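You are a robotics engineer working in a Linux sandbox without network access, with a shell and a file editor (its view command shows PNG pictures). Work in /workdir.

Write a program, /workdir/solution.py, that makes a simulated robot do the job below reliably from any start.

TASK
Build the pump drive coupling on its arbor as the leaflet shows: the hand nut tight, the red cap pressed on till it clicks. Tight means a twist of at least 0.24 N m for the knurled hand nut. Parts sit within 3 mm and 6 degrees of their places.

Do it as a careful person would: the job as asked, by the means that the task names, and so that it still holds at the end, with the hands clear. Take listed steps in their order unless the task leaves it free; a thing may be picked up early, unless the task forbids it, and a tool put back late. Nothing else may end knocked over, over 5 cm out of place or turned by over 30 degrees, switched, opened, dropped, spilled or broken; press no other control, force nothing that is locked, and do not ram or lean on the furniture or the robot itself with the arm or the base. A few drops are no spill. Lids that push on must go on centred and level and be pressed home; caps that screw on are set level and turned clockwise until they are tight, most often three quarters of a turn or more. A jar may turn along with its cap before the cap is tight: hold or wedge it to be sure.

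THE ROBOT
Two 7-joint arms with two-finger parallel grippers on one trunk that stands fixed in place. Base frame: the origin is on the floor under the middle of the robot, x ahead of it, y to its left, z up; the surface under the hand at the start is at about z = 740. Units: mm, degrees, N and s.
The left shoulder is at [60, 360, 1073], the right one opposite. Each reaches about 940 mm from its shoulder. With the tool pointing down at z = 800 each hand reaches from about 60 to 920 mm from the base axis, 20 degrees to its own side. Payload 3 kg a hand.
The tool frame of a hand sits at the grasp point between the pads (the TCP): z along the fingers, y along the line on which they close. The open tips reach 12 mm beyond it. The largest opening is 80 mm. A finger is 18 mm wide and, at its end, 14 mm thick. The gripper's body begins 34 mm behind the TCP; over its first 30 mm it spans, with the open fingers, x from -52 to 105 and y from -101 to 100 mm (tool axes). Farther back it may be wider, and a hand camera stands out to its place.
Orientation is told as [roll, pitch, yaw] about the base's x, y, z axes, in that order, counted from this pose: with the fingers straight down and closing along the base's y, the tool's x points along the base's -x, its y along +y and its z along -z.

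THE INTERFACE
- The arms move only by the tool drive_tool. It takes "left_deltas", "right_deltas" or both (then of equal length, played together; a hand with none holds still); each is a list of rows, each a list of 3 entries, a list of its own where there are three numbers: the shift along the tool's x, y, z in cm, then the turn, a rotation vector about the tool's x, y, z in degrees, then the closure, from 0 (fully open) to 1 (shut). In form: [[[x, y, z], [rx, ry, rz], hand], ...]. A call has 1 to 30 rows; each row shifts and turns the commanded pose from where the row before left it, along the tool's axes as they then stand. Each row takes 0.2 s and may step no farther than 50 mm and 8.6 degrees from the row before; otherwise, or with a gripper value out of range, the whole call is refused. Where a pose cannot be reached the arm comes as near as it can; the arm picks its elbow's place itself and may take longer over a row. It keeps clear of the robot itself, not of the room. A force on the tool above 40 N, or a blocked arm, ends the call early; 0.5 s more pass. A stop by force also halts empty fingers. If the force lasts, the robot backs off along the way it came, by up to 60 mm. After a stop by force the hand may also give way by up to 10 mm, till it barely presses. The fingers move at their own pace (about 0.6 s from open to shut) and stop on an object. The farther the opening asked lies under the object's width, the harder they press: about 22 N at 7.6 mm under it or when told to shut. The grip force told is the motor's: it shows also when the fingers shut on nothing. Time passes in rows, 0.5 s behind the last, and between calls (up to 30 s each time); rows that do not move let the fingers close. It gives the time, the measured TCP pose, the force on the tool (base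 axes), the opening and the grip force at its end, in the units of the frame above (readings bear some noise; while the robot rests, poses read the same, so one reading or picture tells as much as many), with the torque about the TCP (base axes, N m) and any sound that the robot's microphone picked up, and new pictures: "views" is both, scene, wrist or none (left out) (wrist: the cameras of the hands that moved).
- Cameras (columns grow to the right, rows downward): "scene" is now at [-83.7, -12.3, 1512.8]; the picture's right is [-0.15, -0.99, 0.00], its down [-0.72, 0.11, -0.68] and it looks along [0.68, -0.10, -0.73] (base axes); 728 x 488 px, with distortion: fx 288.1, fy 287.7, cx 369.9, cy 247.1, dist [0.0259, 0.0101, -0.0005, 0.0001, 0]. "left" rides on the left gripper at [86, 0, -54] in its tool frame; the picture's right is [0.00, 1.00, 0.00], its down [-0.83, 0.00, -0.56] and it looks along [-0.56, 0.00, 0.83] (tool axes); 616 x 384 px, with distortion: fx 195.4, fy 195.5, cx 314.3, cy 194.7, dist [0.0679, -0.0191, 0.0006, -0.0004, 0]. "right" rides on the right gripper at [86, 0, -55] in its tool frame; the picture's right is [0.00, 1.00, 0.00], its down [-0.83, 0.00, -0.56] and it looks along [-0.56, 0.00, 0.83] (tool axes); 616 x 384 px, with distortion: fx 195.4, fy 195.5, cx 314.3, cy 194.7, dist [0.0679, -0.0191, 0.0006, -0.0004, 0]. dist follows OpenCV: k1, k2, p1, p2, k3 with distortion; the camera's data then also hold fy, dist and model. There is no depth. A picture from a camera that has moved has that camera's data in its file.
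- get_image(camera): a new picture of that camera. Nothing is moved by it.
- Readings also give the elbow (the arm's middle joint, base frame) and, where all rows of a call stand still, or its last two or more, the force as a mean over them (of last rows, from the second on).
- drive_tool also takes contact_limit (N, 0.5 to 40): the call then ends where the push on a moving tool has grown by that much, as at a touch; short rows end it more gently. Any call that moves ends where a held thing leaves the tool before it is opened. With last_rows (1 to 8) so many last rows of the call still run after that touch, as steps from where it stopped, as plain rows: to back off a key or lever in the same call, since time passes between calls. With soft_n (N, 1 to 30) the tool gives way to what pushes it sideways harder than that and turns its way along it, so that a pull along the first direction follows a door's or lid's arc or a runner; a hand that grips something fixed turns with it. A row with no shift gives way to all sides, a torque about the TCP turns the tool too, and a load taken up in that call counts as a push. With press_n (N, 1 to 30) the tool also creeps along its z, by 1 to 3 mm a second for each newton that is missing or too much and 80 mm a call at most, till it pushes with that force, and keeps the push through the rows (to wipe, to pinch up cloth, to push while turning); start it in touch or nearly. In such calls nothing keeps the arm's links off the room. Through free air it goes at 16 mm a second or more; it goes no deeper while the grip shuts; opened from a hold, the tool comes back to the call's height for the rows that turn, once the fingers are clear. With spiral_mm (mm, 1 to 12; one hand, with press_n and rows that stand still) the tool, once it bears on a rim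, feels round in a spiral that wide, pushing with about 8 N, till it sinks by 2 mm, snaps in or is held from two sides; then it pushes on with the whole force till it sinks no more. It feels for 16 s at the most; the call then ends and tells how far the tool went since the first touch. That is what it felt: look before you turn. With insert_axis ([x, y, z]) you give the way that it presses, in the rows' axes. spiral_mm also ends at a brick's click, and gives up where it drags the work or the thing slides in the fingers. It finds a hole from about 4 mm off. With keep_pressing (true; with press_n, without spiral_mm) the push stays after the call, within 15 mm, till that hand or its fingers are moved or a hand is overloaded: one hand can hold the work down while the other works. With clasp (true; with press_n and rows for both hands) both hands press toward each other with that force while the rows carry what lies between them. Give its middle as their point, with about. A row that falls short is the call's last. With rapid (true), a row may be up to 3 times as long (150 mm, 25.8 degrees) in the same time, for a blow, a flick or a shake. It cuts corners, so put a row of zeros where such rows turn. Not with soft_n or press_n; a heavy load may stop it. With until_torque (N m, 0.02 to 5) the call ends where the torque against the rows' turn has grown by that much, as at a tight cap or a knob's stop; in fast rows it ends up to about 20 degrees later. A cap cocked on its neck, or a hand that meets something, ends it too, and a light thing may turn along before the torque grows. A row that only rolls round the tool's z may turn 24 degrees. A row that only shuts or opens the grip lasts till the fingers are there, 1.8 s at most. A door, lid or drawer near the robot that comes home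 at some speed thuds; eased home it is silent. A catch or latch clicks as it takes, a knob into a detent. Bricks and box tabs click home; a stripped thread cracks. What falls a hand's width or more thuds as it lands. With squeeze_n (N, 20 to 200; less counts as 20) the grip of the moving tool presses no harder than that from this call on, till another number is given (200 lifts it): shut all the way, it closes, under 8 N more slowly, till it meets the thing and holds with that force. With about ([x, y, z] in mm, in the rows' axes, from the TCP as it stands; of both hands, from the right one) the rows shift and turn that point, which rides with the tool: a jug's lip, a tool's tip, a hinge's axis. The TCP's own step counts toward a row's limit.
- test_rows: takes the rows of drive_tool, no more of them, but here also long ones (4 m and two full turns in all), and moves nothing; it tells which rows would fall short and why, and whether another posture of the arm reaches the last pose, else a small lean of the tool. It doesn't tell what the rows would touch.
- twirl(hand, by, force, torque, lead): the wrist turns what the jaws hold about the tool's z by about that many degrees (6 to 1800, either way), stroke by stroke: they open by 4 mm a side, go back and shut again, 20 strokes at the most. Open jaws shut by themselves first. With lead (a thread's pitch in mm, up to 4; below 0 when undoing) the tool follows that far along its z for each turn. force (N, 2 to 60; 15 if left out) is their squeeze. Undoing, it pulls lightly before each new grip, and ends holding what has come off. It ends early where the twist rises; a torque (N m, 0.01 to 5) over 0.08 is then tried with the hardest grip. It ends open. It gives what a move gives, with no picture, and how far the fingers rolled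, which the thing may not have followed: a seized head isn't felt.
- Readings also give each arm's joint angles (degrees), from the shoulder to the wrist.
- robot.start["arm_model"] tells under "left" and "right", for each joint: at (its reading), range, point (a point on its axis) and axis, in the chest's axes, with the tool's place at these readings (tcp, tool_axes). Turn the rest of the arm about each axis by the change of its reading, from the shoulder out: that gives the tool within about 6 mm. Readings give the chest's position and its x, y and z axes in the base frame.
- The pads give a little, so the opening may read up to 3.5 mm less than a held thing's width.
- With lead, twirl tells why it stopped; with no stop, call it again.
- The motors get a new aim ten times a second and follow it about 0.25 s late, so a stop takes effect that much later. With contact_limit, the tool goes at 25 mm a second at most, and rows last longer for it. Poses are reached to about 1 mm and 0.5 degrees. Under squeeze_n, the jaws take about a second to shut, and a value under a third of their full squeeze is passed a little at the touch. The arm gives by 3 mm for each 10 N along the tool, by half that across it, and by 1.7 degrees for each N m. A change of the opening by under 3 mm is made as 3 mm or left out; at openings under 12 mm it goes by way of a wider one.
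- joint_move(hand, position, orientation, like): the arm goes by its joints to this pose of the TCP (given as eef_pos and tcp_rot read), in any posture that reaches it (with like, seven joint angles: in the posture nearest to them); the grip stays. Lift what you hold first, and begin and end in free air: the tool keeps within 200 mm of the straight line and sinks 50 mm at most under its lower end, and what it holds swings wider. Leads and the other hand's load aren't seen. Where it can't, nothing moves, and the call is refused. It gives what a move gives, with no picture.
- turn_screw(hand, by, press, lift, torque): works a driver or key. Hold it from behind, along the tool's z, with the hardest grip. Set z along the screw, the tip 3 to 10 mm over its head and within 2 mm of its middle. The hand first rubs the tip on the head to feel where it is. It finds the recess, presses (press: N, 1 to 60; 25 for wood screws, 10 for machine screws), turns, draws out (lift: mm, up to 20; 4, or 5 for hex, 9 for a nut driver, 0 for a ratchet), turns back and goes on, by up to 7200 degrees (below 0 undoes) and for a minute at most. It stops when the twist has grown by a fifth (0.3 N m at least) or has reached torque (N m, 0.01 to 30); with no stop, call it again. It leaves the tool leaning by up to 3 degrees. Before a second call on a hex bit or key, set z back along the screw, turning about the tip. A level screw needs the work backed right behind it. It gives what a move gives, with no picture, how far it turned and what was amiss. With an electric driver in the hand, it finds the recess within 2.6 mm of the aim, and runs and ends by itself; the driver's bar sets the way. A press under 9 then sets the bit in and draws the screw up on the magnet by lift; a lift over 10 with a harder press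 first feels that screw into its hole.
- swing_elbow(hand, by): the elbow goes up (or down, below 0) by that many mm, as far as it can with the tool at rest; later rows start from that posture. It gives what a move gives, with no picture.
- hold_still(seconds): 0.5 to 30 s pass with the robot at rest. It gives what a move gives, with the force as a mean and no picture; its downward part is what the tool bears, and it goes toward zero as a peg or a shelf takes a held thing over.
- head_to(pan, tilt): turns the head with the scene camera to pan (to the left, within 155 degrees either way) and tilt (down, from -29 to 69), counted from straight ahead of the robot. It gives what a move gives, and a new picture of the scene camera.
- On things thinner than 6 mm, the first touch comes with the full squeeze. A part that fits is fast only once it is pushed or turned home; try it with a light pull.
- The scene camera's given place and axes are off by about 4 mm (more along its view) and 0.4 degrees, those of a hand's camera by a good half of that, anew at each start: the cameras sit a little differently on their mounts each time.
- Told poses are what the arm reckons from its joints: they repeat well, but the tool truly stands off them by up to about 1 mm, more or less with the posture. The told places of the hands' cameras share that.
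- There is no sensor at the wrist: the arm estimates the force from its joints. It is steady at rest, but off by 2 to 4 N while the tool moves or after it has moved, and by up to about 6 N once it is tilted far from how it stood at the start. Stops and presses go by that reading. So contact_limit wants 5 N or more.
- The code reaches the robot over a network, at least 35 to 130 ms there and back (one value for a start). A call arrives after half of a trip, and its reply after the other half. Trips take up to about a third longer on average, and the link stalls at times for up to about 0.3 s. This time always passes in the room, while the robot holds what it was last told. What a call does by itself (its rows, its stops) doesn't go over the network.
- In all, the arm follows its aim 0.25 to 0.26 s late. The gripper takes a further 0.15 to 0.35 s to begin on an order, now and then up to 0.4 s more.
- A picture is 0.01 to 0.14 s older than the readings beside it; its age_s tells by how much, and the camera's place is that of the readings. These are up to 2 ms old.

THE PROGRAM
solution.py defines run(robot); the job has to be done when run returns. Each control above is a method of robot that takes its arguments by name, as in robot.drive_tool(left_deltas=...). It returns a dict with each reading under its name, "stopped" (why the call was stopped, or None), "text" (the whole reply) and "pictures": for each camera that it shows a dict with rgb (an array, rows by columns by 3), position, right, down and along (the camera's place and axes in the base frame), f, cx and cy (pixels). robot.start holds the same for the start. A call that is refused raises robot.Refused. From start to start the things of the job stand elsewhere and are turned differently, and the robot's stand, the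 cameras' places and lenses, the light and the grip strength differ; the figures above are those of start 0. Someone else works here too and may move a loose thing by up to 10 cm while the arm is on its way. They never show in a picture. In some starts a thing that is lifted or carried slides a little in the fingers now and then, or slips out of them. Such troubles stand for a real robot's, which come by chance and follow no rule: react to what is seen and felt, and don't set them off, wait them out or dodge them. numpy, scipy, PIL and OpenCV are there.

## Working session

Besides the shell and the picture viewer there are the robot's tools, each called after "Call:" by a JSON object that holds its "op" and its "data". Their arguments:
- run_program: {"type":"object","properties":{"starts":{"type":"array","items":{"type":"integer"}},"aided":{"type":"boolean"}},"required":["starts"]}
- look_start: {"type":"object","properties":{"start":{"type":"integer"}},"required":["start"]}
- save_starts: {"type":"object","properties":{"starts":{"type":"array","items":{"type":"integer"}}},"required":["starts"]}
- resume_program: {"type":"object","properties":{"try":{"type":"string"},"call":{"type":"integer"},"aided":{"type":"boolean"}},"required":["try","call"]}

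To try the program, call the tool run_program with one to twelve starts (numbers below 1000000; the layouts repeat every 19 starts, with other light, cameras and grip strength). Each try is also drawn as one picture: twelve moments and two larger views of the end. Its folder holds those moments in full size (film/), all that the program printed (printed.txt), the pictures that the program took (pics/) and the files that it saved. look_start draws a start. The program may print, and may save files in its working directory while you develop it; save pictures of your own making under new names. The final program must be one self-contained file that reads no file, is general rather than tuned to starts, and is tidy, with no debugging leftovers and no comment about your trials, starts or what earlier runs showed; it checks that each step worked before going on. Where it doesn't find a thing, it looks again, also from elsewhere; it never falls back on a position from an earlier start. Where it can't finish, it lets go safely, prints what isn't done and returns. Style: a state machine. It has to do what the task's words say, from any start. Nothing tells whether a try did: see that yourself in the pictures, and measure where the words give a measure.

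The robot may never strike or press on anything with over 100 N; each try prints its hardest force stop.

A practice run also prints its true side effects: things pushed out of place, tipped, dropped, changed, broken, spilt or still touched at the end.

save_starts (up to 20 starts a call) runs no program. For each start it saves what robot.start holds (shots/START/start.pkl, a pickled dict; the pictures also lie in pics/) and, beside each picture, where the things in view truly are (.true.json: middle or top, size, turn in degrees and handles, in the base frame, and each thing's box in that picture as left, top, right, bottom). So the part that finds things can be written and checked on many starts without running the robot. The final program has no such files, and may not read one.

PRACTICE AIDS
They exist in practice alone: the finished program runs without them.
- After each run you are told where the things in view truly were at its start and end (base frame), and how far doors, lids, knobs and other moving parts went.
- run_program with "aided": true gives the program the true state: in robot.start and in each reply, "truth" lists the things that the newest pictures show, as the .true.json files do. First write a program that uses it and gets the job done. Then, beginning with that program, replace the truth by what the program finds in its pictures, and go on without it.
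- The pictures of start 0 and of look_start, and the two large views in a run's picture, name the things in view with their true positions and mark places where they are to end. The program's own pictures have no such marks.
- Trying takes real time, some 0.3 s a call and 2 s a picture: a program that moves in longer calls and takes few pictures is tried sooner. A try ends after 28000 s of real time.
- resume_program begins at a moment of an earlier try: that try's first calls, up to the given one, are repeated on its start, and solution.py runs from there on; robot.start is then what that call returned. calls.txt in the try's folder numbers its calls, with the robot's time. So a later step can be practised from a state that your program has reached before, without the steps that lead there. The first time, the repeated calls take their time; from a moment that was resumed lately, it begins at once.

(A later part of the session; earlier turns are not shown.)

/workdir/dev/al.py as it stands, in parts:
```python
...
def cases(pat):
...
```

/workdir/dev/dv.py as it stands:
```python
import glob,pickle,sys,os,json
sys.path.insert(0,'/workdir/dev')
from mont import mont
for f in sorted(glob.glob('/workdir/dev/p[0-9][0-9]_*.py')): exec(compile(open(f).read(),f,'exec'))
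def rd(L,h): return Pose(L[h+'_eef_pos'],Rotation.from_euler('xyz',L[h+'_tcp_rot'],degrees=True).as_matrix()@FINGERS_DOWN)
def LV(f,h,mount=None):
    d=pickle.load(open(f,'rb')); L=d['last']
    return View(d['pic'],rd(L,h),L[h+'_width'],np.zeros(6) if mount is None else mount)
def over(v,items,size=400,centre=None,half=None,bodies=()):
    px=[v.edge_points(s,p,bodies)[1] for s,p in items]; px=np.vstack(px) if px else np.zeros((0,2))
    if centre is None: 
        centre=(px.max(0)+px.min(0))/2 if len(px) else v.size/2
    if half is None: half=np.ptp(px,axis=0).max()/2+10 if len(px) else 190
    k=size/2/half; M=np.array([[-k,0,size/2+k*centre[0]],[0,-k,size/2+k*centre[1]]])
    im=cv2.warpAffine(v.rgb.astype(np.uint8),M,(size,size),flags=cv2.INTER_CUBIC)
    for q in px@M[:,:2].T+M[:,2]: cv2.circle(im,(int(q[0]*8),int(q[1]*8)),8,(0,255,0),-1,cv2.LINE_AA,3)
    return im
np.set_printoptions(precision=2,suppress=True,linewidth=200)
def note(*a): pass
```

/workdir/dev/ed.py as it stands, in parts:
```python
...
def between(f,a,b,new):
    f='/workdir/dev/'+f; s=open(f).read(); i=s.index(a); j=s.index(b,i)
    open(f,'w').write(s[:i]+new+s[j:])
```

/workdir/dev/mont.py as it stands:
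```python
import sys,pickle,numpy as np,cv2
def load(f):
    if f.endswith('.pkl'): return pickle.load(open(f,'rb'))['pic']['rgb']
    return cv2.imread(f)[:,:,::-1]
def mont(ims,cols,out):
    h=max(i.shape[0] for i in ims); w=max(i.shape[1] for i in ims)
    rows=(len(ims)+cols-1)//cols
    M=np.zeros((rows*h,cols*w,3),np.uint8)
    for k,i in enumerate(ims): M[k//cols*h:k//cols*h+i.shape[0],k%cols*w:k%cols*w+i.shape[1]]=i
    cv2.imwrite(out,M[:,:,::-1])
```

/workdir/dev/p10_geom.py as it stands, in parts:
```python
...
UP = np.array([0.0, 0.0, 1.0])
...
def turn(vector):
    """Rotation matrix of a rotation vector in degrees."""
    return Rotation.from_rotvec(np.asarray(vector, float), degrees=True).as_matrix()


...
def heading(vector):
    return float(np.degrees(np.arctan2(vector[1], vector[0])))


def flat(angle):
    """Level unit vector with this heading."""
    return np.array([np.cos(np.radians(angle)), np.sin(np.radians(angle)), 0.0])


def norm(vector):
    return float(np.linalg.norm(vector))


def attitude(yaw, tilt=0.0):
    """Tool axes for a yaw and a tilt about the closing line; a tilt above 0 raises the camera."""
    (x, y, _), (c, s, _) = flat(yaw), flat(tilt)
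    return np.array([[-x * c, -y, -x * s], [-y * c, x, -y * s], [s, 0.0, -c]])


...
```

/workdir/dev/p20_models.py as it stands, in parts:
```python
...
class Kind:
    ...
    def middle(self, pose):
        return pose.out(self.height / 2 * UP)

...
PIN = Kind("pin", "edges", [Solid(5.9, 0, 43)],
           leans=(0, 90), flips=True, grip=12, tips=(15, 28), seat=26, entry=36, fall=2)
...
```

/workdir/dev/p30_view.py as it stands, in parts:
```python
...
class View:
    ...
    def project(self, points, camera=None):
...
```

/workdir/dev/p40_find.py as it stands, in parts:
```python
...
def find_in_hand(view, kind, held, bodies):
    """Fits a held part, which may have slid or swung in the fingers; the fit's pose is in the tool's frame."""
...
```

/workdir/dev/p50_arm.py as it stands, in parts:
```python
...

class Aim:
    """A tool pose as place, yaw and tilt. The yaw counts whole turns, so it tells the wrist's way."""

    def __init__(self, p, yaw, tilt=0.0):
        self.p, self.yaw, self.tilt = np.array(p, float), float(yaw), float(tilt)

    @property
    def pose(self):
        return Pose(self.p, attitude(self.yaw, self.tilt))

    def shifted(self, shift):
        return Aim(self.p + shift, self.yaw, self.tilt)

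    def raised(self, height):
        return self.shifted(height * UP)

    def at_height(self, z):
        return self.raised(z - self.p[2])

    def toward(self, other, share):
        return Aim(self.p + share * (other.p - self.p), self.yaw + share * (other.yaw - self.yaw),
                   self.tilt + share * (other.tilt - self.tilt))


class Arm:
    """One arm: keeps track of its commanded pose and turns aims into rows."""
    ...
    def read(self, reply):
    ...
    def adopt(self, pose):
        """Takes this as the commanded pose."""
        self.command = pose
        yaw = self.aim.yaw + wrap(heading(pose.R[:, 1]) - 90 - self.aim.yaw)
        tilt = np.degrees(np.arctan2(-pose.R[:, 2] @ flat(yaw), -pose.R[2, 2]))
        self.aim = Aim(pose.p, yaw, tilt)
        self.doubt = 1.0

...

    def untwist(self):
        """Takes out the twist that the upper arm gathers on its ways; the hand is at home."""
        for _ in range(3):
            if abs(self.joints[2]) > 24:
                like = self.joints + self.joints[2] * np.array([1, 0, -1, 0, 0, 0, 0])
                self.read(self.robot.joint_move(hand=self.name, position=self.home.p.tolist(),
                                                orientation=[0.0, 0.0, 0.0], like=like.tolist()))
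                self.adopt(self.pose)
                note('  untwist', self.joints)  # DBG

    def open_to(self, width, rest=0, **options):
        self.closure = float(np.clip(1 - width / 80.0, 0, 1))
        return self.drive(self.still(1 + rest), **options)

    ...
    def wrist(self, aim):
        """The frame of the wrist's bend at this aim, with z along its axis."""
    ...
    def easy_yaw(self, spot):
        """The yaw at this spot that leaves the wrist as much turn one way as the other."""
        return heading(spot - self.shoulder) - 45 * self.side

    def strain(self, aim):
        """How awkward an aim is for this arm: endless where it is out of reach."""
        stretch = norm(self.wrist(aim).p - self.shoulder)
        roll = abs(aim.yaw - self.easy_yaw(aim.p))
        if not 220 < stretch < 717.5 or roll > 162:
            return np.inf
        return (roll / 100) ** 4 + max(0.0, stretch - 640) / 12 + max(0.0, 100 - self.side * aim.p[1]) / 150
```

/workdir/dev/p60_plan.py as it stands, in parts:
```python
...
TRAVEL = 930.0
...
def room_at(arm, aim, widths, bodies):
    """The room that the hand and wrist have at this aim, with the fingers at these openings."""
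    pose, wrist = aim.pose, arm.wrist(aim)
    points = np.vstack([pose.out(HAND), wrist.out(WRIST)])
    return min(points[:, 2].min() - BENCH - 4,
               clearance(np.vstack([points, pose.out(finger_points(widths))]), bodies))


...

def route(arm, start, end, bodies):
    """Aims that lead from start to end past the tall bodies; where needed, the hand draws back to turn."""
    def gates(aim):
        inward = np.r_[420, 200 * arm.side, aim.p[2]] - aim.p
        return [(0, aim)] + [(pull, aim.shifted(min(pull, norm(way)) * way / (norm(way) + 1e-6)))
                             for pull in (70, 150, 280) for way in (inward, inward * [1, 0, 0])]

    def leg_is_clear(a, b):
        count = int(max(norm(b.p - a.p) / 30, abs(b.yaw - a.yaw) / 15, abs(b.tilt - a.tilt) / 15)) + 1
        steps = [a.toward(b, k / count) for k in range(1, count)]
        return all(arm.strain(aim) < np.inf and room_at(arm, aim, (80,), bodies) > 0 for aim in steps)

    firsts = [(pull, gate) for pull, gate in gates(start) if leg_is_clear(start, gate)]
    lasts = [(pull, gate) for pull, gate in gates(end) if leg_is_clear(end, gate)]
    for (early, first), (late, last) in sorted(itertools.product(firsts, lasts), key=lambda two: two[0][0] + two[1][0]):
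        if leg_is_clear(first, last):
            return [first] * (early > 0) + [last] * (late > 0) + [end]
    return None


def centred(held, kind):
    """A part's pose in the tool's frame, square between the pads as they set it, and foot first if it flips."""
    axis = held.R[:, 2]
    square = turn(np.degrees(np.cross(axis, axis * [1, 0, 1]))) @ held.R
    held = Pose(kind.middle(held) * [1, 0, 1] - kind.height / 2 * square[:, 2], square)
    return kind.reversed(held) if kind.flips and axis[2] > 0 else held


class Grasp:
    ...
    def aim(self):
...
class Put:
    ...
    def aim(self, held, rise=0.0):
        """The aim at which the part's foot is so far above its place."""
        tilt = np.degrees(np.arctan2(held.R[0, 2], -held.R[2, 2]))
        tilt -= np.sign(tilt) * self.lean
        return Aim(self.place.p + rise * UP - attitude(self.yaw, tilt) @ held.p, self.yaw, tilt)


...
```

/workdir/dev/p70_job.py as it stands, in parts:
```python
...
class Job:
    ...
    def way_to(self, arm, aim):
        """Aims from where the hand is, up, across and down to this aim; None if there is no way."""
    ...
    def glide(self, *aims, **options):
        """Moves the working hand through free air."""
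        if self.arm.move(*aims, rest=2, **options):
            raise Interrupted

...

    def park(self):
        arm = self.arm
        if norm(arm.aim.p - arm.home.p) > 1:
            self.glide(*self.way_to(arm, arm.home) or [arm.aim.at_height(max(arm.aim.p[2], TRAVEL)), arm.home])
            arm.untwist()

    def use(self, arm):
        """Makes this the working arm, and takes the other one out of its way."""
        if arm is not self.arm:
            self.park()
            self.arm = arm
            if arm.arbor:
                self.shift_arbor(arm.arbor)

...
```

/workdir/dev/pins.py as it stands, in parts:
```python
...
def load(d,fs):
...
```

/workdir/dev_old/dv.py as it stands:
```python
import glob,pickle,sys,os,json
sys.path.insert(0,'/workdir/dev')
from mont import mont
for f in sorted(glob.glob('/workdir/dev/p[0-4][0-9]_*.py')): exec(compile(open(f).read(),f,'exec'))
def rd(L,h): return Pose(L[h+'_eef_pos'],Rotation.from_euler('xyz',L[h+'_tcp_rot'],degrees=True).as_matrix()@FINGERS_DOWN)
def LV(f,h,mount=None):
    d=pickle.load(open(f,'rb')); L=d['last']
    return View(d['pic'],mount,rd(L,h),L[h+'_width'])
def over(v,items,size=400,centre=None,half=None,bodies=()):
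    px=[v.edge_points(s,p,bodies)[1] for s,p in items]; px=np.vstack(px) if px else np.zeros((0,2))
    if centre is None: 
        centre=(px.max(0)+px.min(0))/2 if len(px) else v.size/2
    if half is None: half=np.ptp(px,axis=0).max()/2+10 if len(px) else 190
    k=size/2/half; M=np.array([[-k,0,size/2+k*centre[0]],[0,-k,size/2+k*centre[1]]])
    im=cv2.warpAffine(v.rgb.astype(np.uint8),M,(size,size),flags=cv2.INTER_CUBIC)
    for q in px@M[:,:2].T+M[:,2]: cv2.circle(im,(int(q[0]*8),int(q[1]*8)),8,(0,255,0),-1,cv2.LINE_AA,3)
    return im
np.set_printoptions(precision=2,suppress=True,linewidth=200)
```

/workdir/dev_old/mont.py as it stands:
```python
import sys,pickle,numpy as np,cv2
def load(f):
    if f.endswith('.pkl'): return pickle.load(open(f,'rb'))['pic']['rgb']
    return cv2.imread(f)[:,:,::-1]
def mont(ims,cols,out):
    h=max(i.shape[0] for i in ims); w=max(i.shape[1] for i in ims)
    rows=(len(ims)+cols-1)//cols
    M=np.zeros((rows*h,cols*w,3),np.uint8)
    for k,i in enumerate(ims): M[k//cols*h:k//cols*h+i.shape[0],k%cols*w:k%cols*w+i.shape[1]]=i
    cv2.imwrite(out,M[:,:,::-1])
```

```bash
cd /workdir/dev; cat > w1.py <<'E'
from dv import *
import types
st=pickle.load(open(glob.glob('../shots/*/start.pkl')[0],'rb'))
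arms={h:Arm(types.SimpleNamespace(start=st),h) for h in('left','right')}
def bend(arm,aim):
    reach=arm.wrist(aim).p-arm.shoulder; d=norm(reach)
    dip=np.degrees(np.arccos(np.clip((d*d+393**2-327**2)/(2*d*393),-1,1)))-np.degrees(np.arcsin(reach[2]/d))+12
    out=flat(heading(reach)); a=aim.pose.R[:,2]; c,s,_=flat(dip)
    return a@(-s*out-c*UP), a@flat(heading(reach)+90)*arm.side
R=[]
for f in sorted(glob.glob('../runs/02[79]*/v*.pkl')+glob.glob('../runs/031*/v*.pkl')):
    d=pickle.load(open(f,'rb')); L=d['last']; h=d['h']; arm=arms[h]; arm.aim.yaw=0; arm.adopt(rd(L,h)); q=L[h+'_joint angles']
    R.append([*bend(arm,arm.aim),q[2],q[4],q[5],arm.aim.tilt,'align' in f])
R=np.array(R); np.save('/tmp/R.npy',R)
u=np.sin(np.radians(R[:,4]))*np.cos(np.radians(R[:,3])); k=np.abs(R[:,2])<12
print(len(R),'err u',np.percentile((u-R[:,0])[k],[1,25,50,75,99]))
for r in R[np.argsort(R[:,0])[:400:8]]: print(r)
E
python3 w1.py
```

```text
2840 err u [-0.07 -0.   -0.    0.    0.08]
[  -0.57    0.1    44.9  -139.8    22.3    44.8     0.  ]
[ -0.46   0.08 -47.1  -37.6  -32.8   45.     1.  ]
[  -0.37    0.05   22.6  -124.7     9.1    45.3     0.  ]
[ -0.32  -0.5   60.8   19.5  -13.3  -45.3    0.  ]
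[ -0.25  -0.09 -12.1  -57.9  -16.7   30.     1.  ]
[ -0.19  -0.04  -1.2  -78.9   -7.7   30.3    0.  ]
[ -0.12  -0.07  21.9  -70.8    1.5   44.9    0.  ]
[ -0.06  -0.58  53.1    2.8    4.7  -45.6    0.  ]
[ -0.01   0.62   6.3  -85.3   38.9   46.3    0.  ]
[  0.01  -0.18  36.6  -54.2    8.3   45.3    0.  ]
[  0.06  -0.13  35.9  -55.7   11.6   45.     0.  ]
[  0.08   0.59  -4.8  -70.7   33.    45.1    0.  ]
[  0.11   0.67   5.3  -78.6   44.4   44.8    0.  ]
[  0.14   0.34  -7.3  -48.    17.6   30.1    0.  ]
[  0.18  -0.03  28.1  -45.1   16.2   15.     1.  ]
[  0.19  -0.61  61.2  -23.1   23.   -44.9    0.  ]
[  0.21   0.03  34.9  -51.4   21.2   15.     1.  ]
[  0.22   0.67  34.4  -71.7   48.8   43.     0.  ]
[  0.24   0.29  -5.   -37.1   20.3   29.9    0.  ]
[  0.25   0.68   0.9  -67.3   47.1   45.     0.  ]
[  0.26   0.    18.1  -22.1   16.5    0.1    0.  ]
[ 0.27 -0.68 27.2  53.6  39.4  44.7   0.  ]
[ 0.28 -0.   -7.2   7.5  16.3   0.    0.  ]
[  0.3  -0.   13.3 -15.2  18.1  -0.1   0. ]
[  0.3    0.41   2.1  -51.1   31.8   30.1    0.  ]
[ 0.31 -0.    5.3  -6.5  18.6  -0.    0.  ]
[  0.32  -0.56  29.8   28.4   30.8  -38.9    1.  ]
[ 0.33  0.    3.1  -3.1  19.4   0.1   0.  ]
[  0.34   0.    18.6  -22.    21.7    0.1    0.  ]
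[  0.36  -0.58  35.8   19.2   31.9  -38.8    1.  ]
[  0.37   0.39  13.3  -51.6   36.8   29.9    0.  ]
[  0.38   0.5    2.7  -51.8   40.    30.1    0.  ]
[  0.38   0.05  37.9  -54.1   34.5   15.8    0.  ]
[  0.4  -0.   19.3 -22.1  25.4  -0.1   0. ]
[  0.4    0.02  32.9  -47.    32.3   15.1    1.  ]
[  0.4    0.45  -2.9  -43.1   36.4   30.1    1.  ]
[ 0.41 -0.   23.3  -3.8  24.1  -0.1   0.  ]
[  0.42   0.69  39.4  -83.    71.5   45.     1.  ]
[  0.43   0.22  10.   -37.    31.7   15.1    0.  ]
[  0.43   0.29  17.5  -48.    36.6   30.1    0.  ]
[ 0.43 -0.    8.8  -2.8  25.5  -0.1   0.  ]
[  0.44   0.7   18.5  -68.1   63.5   45.2    1.  ]
[  0.44   0.46  17.8  -60.4   47.    29.9    0.  ]
[  0.44   0.7  -42.   -22.    42.1   44.9    1.  ]
[  0.45   0.7   33.8  -77.1   70.9   44.9    1.  ]
[  0.45   0.71  27.6  -64.7   64.9   45.2    0.  ]
[  0.46   0.5   12.9  -54.2   47.8   30.4    0.  ]
[ 0.46  0.01 15.   -6.4  27.2   0.3   0.  ]
[ 0.47 -0.    3.8  -4.   27.9   0.    0.  ]
[ 0.47 -0.    3.6  -1.6  28.5  -0.    0.  ]
```

```bash
cd /workdir/dev; python3 - <<'E'
from ed import *
between('p50_arm.py','    def strain(self, aim):','\n\n\n','''    def kink(self, aim):
        """The cost of a wrist that is straight or bent backward, where the arm would swing its elbow wide."""
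        reach = self.wrist(aim).p - self.shoulder
        span = norm(reach)
        dip = np.arccos(min(1.0, (span ** 2 + FOREARM ** 2 - UPPER_ARM ** 2) / (2 * span * FOREARM)))
        cosine, sine, _ = flat(np.degrees(dip - np.arcsin(reach[2] / span)) + 12)
        ahead, aside, up = attitude(aim.yaw - heading(reach), aim.tilt)[:, 2]
        inward = -sine * ahead - cosine * up
        return 100 * max(0.0, 0.27 - np.hypot(max(inward, 0), aside)) + 30 * max(0.0, 0.25 - inward)

    def strain(self, aim):
        """How awkward an aim is for this arm: endless where it is out of reach."""
        stretch = norm(self.wrist(aim).p - self.shoulder)
        roll = abs(aim.yaw - self.easy_yaw(aim.p))
        if not 220 < stretch < UPPER_ARM + FOREARM - 2.5 or roll > 162:
            return np.inf
        return ((roll / 100) ** 4 + max(0.0, stretch - 640) / 12 + max(0.0, 100 - self.side * aim.p[1]) / 150
                + self.kink(aim))''') if False else None
s=open('p50_arm.py').read(); i=s.index('    def strain(self, aim):')
s=s[:i]+'''    def kink(self, aim):
        """The cost of a wrist that is straight or bent backward, where the arm would swing its elbow wide."""
        reach = self.wrist(aim).p - self.shoulder
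        span = norm(reach)
        dip = np.arccos(min(1.0, (span ** 2 + FOREARM ** 2 - UPPER_ARM ** 2) / (2 * span * FOREARM)))
        cosine, sine, _ = flat(np.degrees(dip - np.arcsin(reach[2] / span)) + 12)
        ahead, aside, up = attitude(aim.yaw - heading(reach), aim.tilt)[:, 2]
        inward = -sine * ahead - cosine * up
        return 100 * max(0.0, 0.27 - np.hypot(max(inward, 0), aside)) + 30 * max(0.0, 0.25 - inward)

    def strain(self, aim):
        """How awkward an aim is for this arm: endless where it is out of reach."""
        stretch = norm(self.wrist(aim).p - self.shoulder)
        roll = abs(aim.yaw - self.easy_yaw(aim.p))
        if not 220 < stretch < UPPER_ARM + FOREARM - 2.5 or roll > 162:
            return np.inf
        return ((roll / 100) ** 4 + max(0.0, stretch - 640) / 12 + max(0.0, 100 - self.side * aim.p[1]) / 150
                + self.kink(aim))


'''
s=s.replace('class Aim:','UPPER_ARM, FOREARM = 327.0, 393.0\n\n\nclass Aim:')
open('p50_arm.py','w').write(s)
between('p50_arm.py','    def untwist(self):','    def open_to','''    def untwist(self):
        """Takes out the twist that the upper arm gathers on its ways; the hand is high up, with no yaw or tilt."""
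        for _ in range(4):
            if abs(self.joints[2]) > 24:
                like = self.joints + self.joints[2] * np.array([1, 0, -1, 0, 0, 0, 0])
                self.read(self.robot.joint_move(hand=self.name, position=self.aim.p.tolist(),
                                                orientation=[0.0, 0.0, 0.0], like=like.tolist()))
                self.aim = Aim(self.aim.p, 0)
                self.adopt(self.pose)
                note('  untwist', self.joints)  # DBG

''')
between('p60_plan.py','def route(','def centred','''def route(arm, start, end, bodies):
    """Aims that lead from start to end past the tall bodies; where needed, the hand draws back or levels to turn."""
    def gates(aim):
        inward = np.r_[420, 200 * arm.side, aim.p[2]] - aim.p
        drawn = [(0, aim)] + [(pull, aim.shifted(min(pull, norm(way)) * way / (norm(way) + 1e-6)))
                              for pull in (70, 150, 280) for way in (inward, inward * [1, 0, 0])]
        return drawn + [(pull + 40, Aim(gate.p, gate.yaw)) for pull, gate in drawn[:5:2] if abs(aim.tilt) > 20]

    def leg_is_clear(a, b):
        count = int(max(norm(b.p - a.p) / 30, abs(b.yaw - a.yaw) / 15, abs(b.tilt - a.tilt) / 15)) + 1
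        steps = [a.toward(b, k / count) for k in range(1, count + (b not in (start, end)))]
        return all(arm.strain(aim) < np.inf and arm.kink(aim) < most_kink and room_at(arm, aim, (80,), bodies) > 0
                   for aim in steps)

    for most_kink in (max(arm.kink(start), arm.kink(end)) + 10, np.inf):
        firsts = [(pull, gate) for pull, gate in gates(start) if not pull or leg_is_clear(start, gate)]
        lasts = [(pull, gate) for pull, gate in gates(end) if not pull or leg_is_clear(end, gate)]
        for (early, first), (late, last) in sorted(itertools.product(firsts, lasts), key=lambda two: two[0][0] + two[1][0]):
            if leg_is_clear(first, last):
                return [first] * (early > 0) + [last] * (late > 0) + [end]
    return None


''')
between('p70_job.py','    def park(self):','    def use(','''    def park(self):
        """Takes the working hand home; if the elbow is in the way, the arm is first set right in the open."""
        arm = self.arm
        if norm(arm.aim.p - arm.home.p) > 1:
            halts = [arm.home] if self.way_to(arm, arm.home) else [Aim([500, 100 * arm.side, 1100], 0), arm.home]
            for halt in halts:
                self.glide(*self.way_to(arm, halt) or [arm.aim.at_height(max(arm.aim.p[2], TRAVEL)), halt])
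                arm.untwist()

''')
E
cat > i1.py <<'E'
from al import *
import re
rows=[];ims=[]
for pat in sys.argv[1:]:
  for f,st,v,kind,world,held,t,off in cases(pat):
    if kind is not PIN: continue
    fit=find_in_hand(v,kind,held,world); c=kind.middle(v.hand*fit.pose)-off*[1,1,0]; n=kind.middle(v.hand*held)-off*[1,1,0]
    e=c-t['centre']; e0=n-t['centre']
    rows.append([*e,*e0,fit.support,fit.count])
    if abs(e[2])>4 or abs(e0[2])>4:
        print(f[8:],e,e0,round(fit.support,2),fit.count,t['tilt'])
        ims.append(over(v,[(kind.solids,v.hand*fit.pose)],240,v.project(np.array(t['centre'])-5*UP),60,world))
print(len(rows),np.percentile(np.abs(rows),[50,90],axis=0))
ims=ims[:15]; ims+=[ims[0]*0]*(-len(ims)%5)
cv2.imwrite('/tmp/a.png',np.vstack([np.hstack(ims[k:k+5]) for k in range(0,len(ims),5)])[...,::-1])
E
OMP_NUM_THREADS=1 python3 i1.py '027*' '029*' '031*'
```

```text
027_start13/v140_l_align.pkl [-0.32  0.06 -5.64] [-4.2   3.09 -0.78] 0.78 43 1
027_start15/v170_l_align.pkl [  1.07  -1.56 -12.6 ] [-0.96 -0.11 -0.02] 0.73 29 0
029_start10/v085_r_align.pkl [ 2.4   2.74 -4.15] [-1.7   0.66 -0.32] 0.71 19 0
029_start8/v161_l_align.pkl [ 0.04 -0.41 -4.44] [-2.5   1.47 -0.58] 0.82 31 0
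031_start39/v101_l_align.pkl [ 1.25  0.11 -1.25] [ 0.83  0.83 19.09] 0.64 21 1
031_start40/v181_l_align.pkl [ -0.09  -3.98 -16.61] [-1.19 -2.63 -2.  ] 0.71 31 0
031_start40/v214_l_align.pkl [ -2.12   0.09 -14.49] [-2.46  0.54 -0.4 ] 0.71 11 0
031_start41/v143_l_align.pkl [  0.36  -1.37 -10.08] [-1.38  0.   -0.89] 0.74 36 0
031_start46/v086_r_align.pkl [  1.36   0.94 -23.11] [ 3.22  0.27 -0.4 ] 0.73 23 0
114 [[ 0.55  0.48  1.23  0.76  0.58  0.58  0.81 27.  ]
 [ 1.33  1.31  3.25  2.41  2.38  1.04  0.95 44.  ]]
```

View /tmp/a.png

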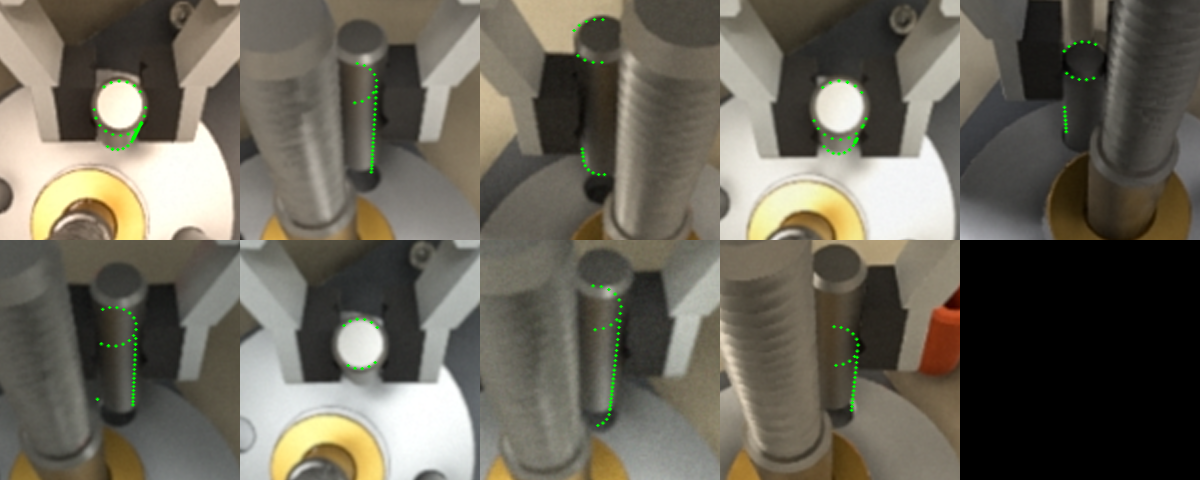

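```bash
cd /workdir; ls; ls dev; wc -l dev/p[0-9][0-9]_*.py; cat mk.sh
```

```text
__pycache__
dev
dev_018
dev_old
mk.sh
pics
runs
shots
solution.py
start0
summ.py
summ2.py
al.py
c1.py
c2.py
c3.py
cs.py
dbg.py
dims.py
dv.py
e1.py
e2.py
e3.py
e4.py
ed.py
fs.py
fs2.py
geo.py
i1.py
k1.py
k2.py
layouts.pkl
lib0.py
meas0.py
mont.py
mounts.pkl
mounts2.pkl
p00_head.py
p10_geom.py
p20_models.py
p30_view.py
p40_find.py
p50_arm.py
p60_plan.py
p70_job.py
pins.py
rep.py
rod.py
rod2.py
st.py
sv.py
t1.py
t10.py
t11.py
t12.py
t13.py
t2.py
t3.py
t5.py
t6.py
t7.py
t8.py
t9.py
tl.py
truth.py
v1.py
v2.py
v3.py
w1.py
x1.py
x2.py
x3.py
x3b.py
x4.py
x5.py
x6.py
xlib.py
   12 dev/p00_head.py
  233 dev/p10_geom.py
   97 dev/p20_models.py
  186 dev/p30_view.py
  238 dev/p40_find.py
  210 dev/p50_arm.py
  233 dev/p60_plan.py
  666 dev/p70_job.py
 1875 total
#!/bin/sh
# ./mk.sh        development build;  ./mk.sh final   clean build;  ./mk.sh xN   experiment
cd /workdir
case "$1" in
final) cat dev/p[0-9][0-9]_*.py | grep -v '# DBG' > solution.py;;
"") cat dev/p[0-9][0-9]_*.py dev/dbg.py > solution.py;;
*) cat dev/p[0-9][0-9]_*.py dev/dbg.py dev/$1.py > solution.py;;
esac
python3 -m py_compile solution.py
```

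```bash
cd /workdir; cat dev/p00*.py dev/p10*.py dev/p20*.py
```

```text
"""Builds the pump drive coupling on its arbor."""

import collections
import functools
import heapq
import itertools

import cv2
import numpy as np
from scipy.spatial.transform import Rotation


# ---------------------------------------------------------------- geometry

UP = np.array([0.0, 0.0, 1.0])
FINGERS_DOWN = np.diag([-1.0, 1.0, -1.0])


def turn(vector):
    """Rotation matrix of a rotation vector in degrees."""
    return Rotation.from_rotvec(np.asarray(vector, float), degrees=True).as_matrix()


def rotvec(matrix):
    return Rotation.from_matrix(matrix).as_rotvec(degrees=True)


def wrap(angle, period=360.0):
    return (angle + period / 2) % period - period / 2


def heading(vector):
    return float(np.degrees(np.arctan2(vector[1], vector[0])))


def flat(angle):
    """Level unit vector with this heading."""
    return np.array([np.cos(np.radians(angle)), np.sin(np.radians(angle)), 0.0])


def norm(vector):
    return float(np.linalg.norm(vector))


def attitude(yaw, tilt=0.0):
    """Tool axes for a yaw and a tilt about the closing line; a tilt above 0 raises the camera."""
    (x, y, _), (c, s, _) = flat(yaw), flat(tilt)
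    return np.array([[-x * c, -y, -x * s], [-y * c, x, -y * s], [s, 0.0, -c]])


class Pose:
    """A frame: its origin p and its axes R."""

    def __init__(self, p, R=None):
        self.p = np.array(p, float)
        self.R = np.eye(3) if R is None else np.array(R, float)

    def __mul__(self, other):
        return Pose(self.out(other.p), self.R @ other.R)

    def inverse(self):
        return Pose(-self.R.T @ self.p, self.R.T)

    def out(self, points):
        return np.asarray(points, float) @ self.R.T + self.p

    def into(self, points):
        return (np.asarray(points, float) - self.p) @ self.R

    def shifted(self, shift):
        return Pose(self.p + shift, self.R)

    def raised(self, height):
        return self.shifted(height * UP)

    def nudged(self, six):
        """Shifted and turned along its own axes."""
        return self * Pose(six[:3], turn(six[3:]))

    @property
    def yaw(self):
        return heading(self.R[:, 0])


def upright(x, y, z, yaw=0.0):
    return Pose([x, y, z], turn([0, 0, yaw]))


def outside(one, other):
    """The distance from a corner's inside, given those from its two faces."""
    return np.where((one > 0) & (other > 0), np.sqrt(one * one + other * other), np.maximum(one, other))


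class Solid:
    """A cylinder (one size: its radius) or a box (two half sizes) that stands along z.

    A hole only adds its rim to what is seen. lean shears the solid along x as it rises.
    """

    def __init__(self, size, z0, z1, at=(0.0, 0.0), hole=False, foot=True, lean=0.0):
        self.round = np.isscalar(size)
        self.half = np.array([size, size] if self.round else size, float)
        self.z0, self.z1, self.at = z0, z1, np.array(at, float)
        self.hole, self.foot, self.lean = hole, foot, np.array([lean, 0.0])

    def across(self, points):
        return points[..., :2] - self.at - self.lean * points[..., 2:]

    def spot(self, xy, z):
        return np.c_[xy + self.at + self.lean * z, np.full(len(xy), z)]

    def distance(self, points):
        """Distance of points from the solid, below 0 inside it."""
        z = points[..., 2]
        x, y = points[..., 0] - self.at[0] - self.lean[0] * z, points[..., 1] - self.at[1]
        if self.round:
            side = np.sqrt(x * x + y * y) - self.half[0]
        else:
            side = outside((np.abs(x) - self.half[0]) / np.hypot(1, self.lean[0]), np.abs(y) - self.half[1])
        return outside(side, np.maximum(self.z0 - z, z - self.z1))

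    def blocks(self, points, eye, grow):
        """How far the sight from the eye to each point gets, as a share of the way, past the solid grown by so much."""
        xy, half = self.across(points), self.half + grow
        ray = np.c_[self.across(eye) - xy, eye[2] - points[:, 2]]
        ray = np.where(np.abs(ray) < 1e-9, 1e-9, ray)
        a, b = (self.z0 - grow - points[:, 2]) / ray[:, 2], (self.z1 + grow - points[:, 2]) / ray[:, 2]
        enter, leave = np.maximum(np.minimum(a, b), 0), np.minimum(np.maximum(a, b), 1)
        if self.round:
            square = (ray[:, :2] ** 2).sum(1)
            middle = -(xy * ray[:, :2]).sum(1) / square
            root = np.sqrt(np.maximum(middle ** 2 - ((xy ** 2).sum(1) - half[0] ** 2) / square, 0))
            enter, leave = np.maximum(enter, middle - root), np.minimum(leave, middle + root)
        else:
            a, b = (-half - xy) / ray[:, :2], (half - xy) / ray[:, :2]
            enter, leave = np.maximum(enter, np.minimum(a, b).max(1)), np.minimum(leave, np.maximum(a, b).min(1))
        return np.where(enter < leave, 1 - leave, 1.0)

    def rim(self, step, grow=0.0):
        """Points round the solid's section, grown by so much, and the normals there."""
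        half = np.maximum(self.half + grow, 0.01)
        if self.round:
            angle = np.linspace(0, 2 * np.pi, 4 * max(2, int(np.ceil(1.6 * half[0] / step))), endpoint=False)
            normal = np.c_[np.cos(angle), np.sin(angle)]
            return half[0] * normal, normal
        rim, normal = [], []
        for face in np.array([[1, 0], [0, 1], [-1, 0], [0, -1]]):
            along = np.abs(face[::-1])
            shares = np.linspace(-1, 1, 1 + int(np.ceil(2 * (along @ half) / step)))
            rim.append(face * half + shares[:, None] * along * half)
            normal.append(np.tile(face, (len(shares), 1)))
        return np.vstack(rim), np.vstack(normal).astype(float)

    def skin(self, step, grow=0.0):
        """Points all over the surface of the solid, grown by so much."""
        low, high = self.z0 - grow, max(self.z1 + grow, self.z0 - grow)
        points = [self.spot(self.rim(step, grow)[0], z)
                  for z in np.linspace(low, high, 1 + int(np.ceil((high - low) / step)))]
        for inset in np.arange(step, self.half.min() + grow + step / 2, step):
            points += [self.spot(self.rim(step, grow - inset)[0], z) for z in (low, high)]
        return np.vstack(points)

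    def outline(self, eye, step):
        """Points on the edges as seen from the eye, and the edges' directions there."""
        rim, normal = self.rim(step)
        away = self.across(eye)
        if not self.round:
            corners = np.array([[1, 1], [1, -1], [-1, 1], [-1, -1]]) * self.half
            clear = (np.abs(rim) < self.half - 1).any(1)
            rim, normal = rim[clear], normal[clear]
        elif norm(away) > 1.3 * self.half[0]:
            side = np.arctan2(away[1], away[0]) + np.array([-1, 1]) * np.arccos(self.half[0] / norm(away))
            corners = self.half[0] * np.c_[np.cos(side), np.sin(side)]
        else:
            corners = np.zeros((0, 2))
        along = np.c_[-normal[:, 1], normal[:, 0], np.zeros(len(rim))]
        points = [self.spot(rim, z) for z in (self.z1, self.z0)[:1 + self.foot]]
        ways = [along] * len(points)
        if not self.hole:
            for z in np.arange(self.z0 + 2, self.z1 - 1.9, step):
                points.append(self.spot(corners, z))
                ways.append(np.tile(np.r_[self.lean, 1], (len(corners), 1)))
        return np.vstack(points), np.vstack(ways)


class Body:
    """Solids at a pose, and the room that a hand has to leave round them."""

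    def __init__(self, solids, pose, margin=0.0):
        self.shape, self.pose, self.margin = solids, pose, margin
        self.solids = [solid for solid in solids if not solid.hole]
        corners = np.vstack([solid.spot(np.array([-solid.half, solid.half]), z)
                             for solid in self.solids for z in (solid.z0, solid.z1)])
        self.middle, self.half = (corners.max(0) + corners.min(0)) / 2, np.ptp(corners, axis=0) / 2

    def distance(self, points):
        local = self.pose.into(points)
        return np.min([solid.distance(local) for solid in self.solids], axis=0)


def clearance(points, bodies, plenty=20.0):
    """The least room between the points and the bodies' margins, up to plenty."""
    room, (x, y, z) = plenty, points.T.copy()
    for body in bodies:
        middle, half = body.pose.out(body.middle), np.abs(body.pose.R) @ body.half + room + body.margin
        near = (np.abs(z - middle[2]) < half[2]) & (np.abs(x - middle[0]) < half[0]) & (np.abs(y - middle[1]) < half[1])
        if near.any():
            room = min(room, body.distance(points[near]).min() - body.margin)
        if room <= 0:
            break
    return room


def sight(points, eye, bodies, grow):
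    """How far the sight from the eye to each point gets past the bodies, as a share of the way."""
    share = np.ones(len(points))
    for body in bodies:
        local, local_eye = body.pose.into(points), body.pose.into(eye)
        for solid in body.solids:
            share = np.minimum(share, solid.blocks(local, local_eye, grow))
    return share


def hidden(points, eye, bodies, grow):
    return sight(points, eye, bodies, grow) < 1


def cheapest_first(options, *checks):
    """Yields (cost, option) pairs from the cheapest up. Each check adds to a cost, and runs only when it has to."""
    queue = [(cost, k, 0, option) for k, (cost, option) in enumerate(options) if cost < np.inf]
    heapq.heapify(queue)
    while queue:
        cost, k, done, option = heapq.heappop(queue)
        if done == len(checks):
            yield cost, option
            continue
        cost += checks[done](option)
        if cost < np.inf:
            heapq.heappush(queue, (cost, k, done + 1, option))


def grid(xs, ys, z):
    return np.stack(np.meshgrid(xs, ys, [z], indexing="ij"), -1).reshape(-1, 3).astype(float)


# ---------------------------------------------------------------- the kit and the hand (mm)

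BENCH = 740.0
PIN_CIRCLE = 37.0
HOLE_ANGLES = (45, 135, 225, 315)
HOLES = [PIN_CIRCLE * flat(angle)[:2] for angle in HOLE_ANGLES]
ARBOR_TIP = 127.0


class Kind:
    """What a thing looks like and, for a part, how it is handled.

    period: the turn after which it looks the same (0: round).
    leans: the angles of its axis at which it may come to rest; flips: both its ends are alike.
    grip: the width that the jaws meet; tips: how high above its foot the fingers may end, the best first.
    seat: the height of its foot when it is home; entry: that of the top of what it goes on or into.
    fall: how far it may slide down by itself after the jaws let go.
    """

    def __init__(self, name, paint, solids, period=0, leans=(0,), flips=False, grip=0.0, tips=(), seat=0.0,
                 entry=ARBOR_TIP, fall=0.0):
        self.name, self.paint, self.solids, self.period = name, paint, solids, period
        self.leans, self.flips = leans, flips
        self.grip, self.tips, self.seat, self.fall = grip, tips, seat, fall
        self.hover = entry - seat + 12
        base = solids[0]
        self.radius = norm(base.half) if not base.round else base.half[0]
        self.height = max(solid.z1 for solid in solids)
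        inner = base.skin(min(self.radius / 3, 30), -min(2.0, (base.z1 - base.z0) / 2))
        inner = inner[inner[:, 2] < 45]
        for solid in solids[1:]:
            if solid.z1 >= base.z1 and (solid.hole or solid.z0 >= base.z1):
                inner = inner[solid.distance(inner * [1, 1, 0] + solid.z1 * UP) > 1]
        self.inner = inner[np.random.default_rng(0).permutation(len(inner))[:32]]
        self.outer = base.spot(base.rim(self.radius / 2, 8)[0], 0.0)

    def middle(self, pose):
        return pose.out(self.height / 2 * UP)

    def reversed(self, pose):
        """The same place, taken up end for end."""
        return pose * Pose(self.height * UP, turn([180, 0, 0]))

    def depth(self, lean):
        """How far it reaches below its middle when its axis leans by so much."""
        return np.abs(flat(lean)) @ [self.height / 2, self.radius, 0]

    def resting(self, lean=0.0, yaw=0.0):
        """Its pose at rest on the origin."""
        axes = turn([0, 0, yaw]) @ turn([0, lean, 0])
        return Pose(self.depth(lean) * UP - self.height / 2 * axes[:, 2], axes)


ARBOR = Kind("arbor", "slate", [Solid((61.9, 79.9), 0, 9.6), Solid(29.8, 9.6, 23.2), Solid((10, 10), 23.2, 46.5),
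                                Solid(7.75, 46.5, 88.2), Solid(5.8, 88.2, 126.2)], period=180)
RACK = Kind("pin rack", "grey", [Solid((20, 82), 0, 20)]
            + [Solid(6.5, 0, 20, (0, y), hole=True) for y in (-63, -21, 21, 63)], period=180)
STAND = Kind("washer stand", "grey", [Solid((20, 24), 0, 3), Solid((20, 8), 3, 12)], period=180)
LEAFLET = Kind("leaflet", "grey", [Solid((2, 210), 0, 263, (2, 0), lean=0.53), Solid((95, 210), 0, 3, (98, 0)),
                                   Solid((2, 210), 0, 263, (191, 0), lean=-0.18)], period=360)

DRIVE_HUB = Kind("drive hub", "grey", [Solid(51.85, 0, 11.6), Solid(19.8, 11.6, 25.6, foot=False),
                                       Solid((10.6, 10.6), 0, 25.6, hole=True)]
                 + [Solid(6.5, 0, 11.6, at, hole=True) for at in HOLES],
                 period=90, grip=40, tips=(14,), seat=24, fall=2)
COLLAR = Kind("collar", "brass", [Solid(17.5, 0, 9.8), Solid(8.9, 0, 9.8, hole=True)],
              leans=(0, 90), flips=True, grip=35, tips=(2,), seat=50, fall=34)
PIN = Kind("pin", "edges", [Solid(5.9, 0, 43)],
           leans=(0, 90), flips=True, grip=12, tips=(15, 28), seat=26, entry=36, fall=2)
BUSH = Kind("bush", "orange", [Solid(11.7, 0, 33), Solid(6.4, 0, 33, hole=True)],
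            leans=(0, 90), flips=True, grip=23, tips=(9, 18, 14), seat=36, entry=70, fall=8)
PUMP_HUB = Kind("pump hub", "blue", [Solid(51.8, 0, 11.6), Solid(19.9, 11.6, 31.4, foot=False),
                                     Solid(8.4, 0, 31.4, hole=True)]
                + [Solid(13.5, 0, 11.6, at, hole=True) for at in HOLES],
                period=90, grip=40, tips=(14, 19), seat=60, fall=4)
WASHER = Kind("washer", "black", [Solid(15.8, 0, 3.6), Solid(6.4, 0, 3.6, hole=True)],
              grip=31, tips=(-2, 1.2), seat=92, fall=8)
NUT = Kind("nut", "brass", [Solid(16.9, 4, 15.8), Solid(10.9, 0, 4), Solid(5.95, 0, 15.8, hole=True)],
           leans=(0, 90, 180), grip=35, tips=(4,), seat=106.5, fall=2)
CAP = Kind("cap", "red", [Solid(8.2, 0, 13.3), Solid(5.8, 0, 11, hole=True)],
           leans=(0, 90, 180), grip=16, tips=(2,), seat=116)

ORDER = [DRIVE_HUB, COLLAR] + 4 * [PIN] + 4 * [BUSH] + [PUMP_HUB, WASHER, NUT, CAP]


def fingers(width):
    """The two fingers at this opening, in the tool's frame."""
    solids = []
    for side in (-1, 1):
        solids.append(Solid((9, 7), -10, 12, (0, side * (width / 2 + 7))))
        solids.append(Solid((11, 12), -40, -10, (0, side * (width / 2 + 15))))
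    return solids


PALM = [Solid((23, 102), -126, -34)]
```

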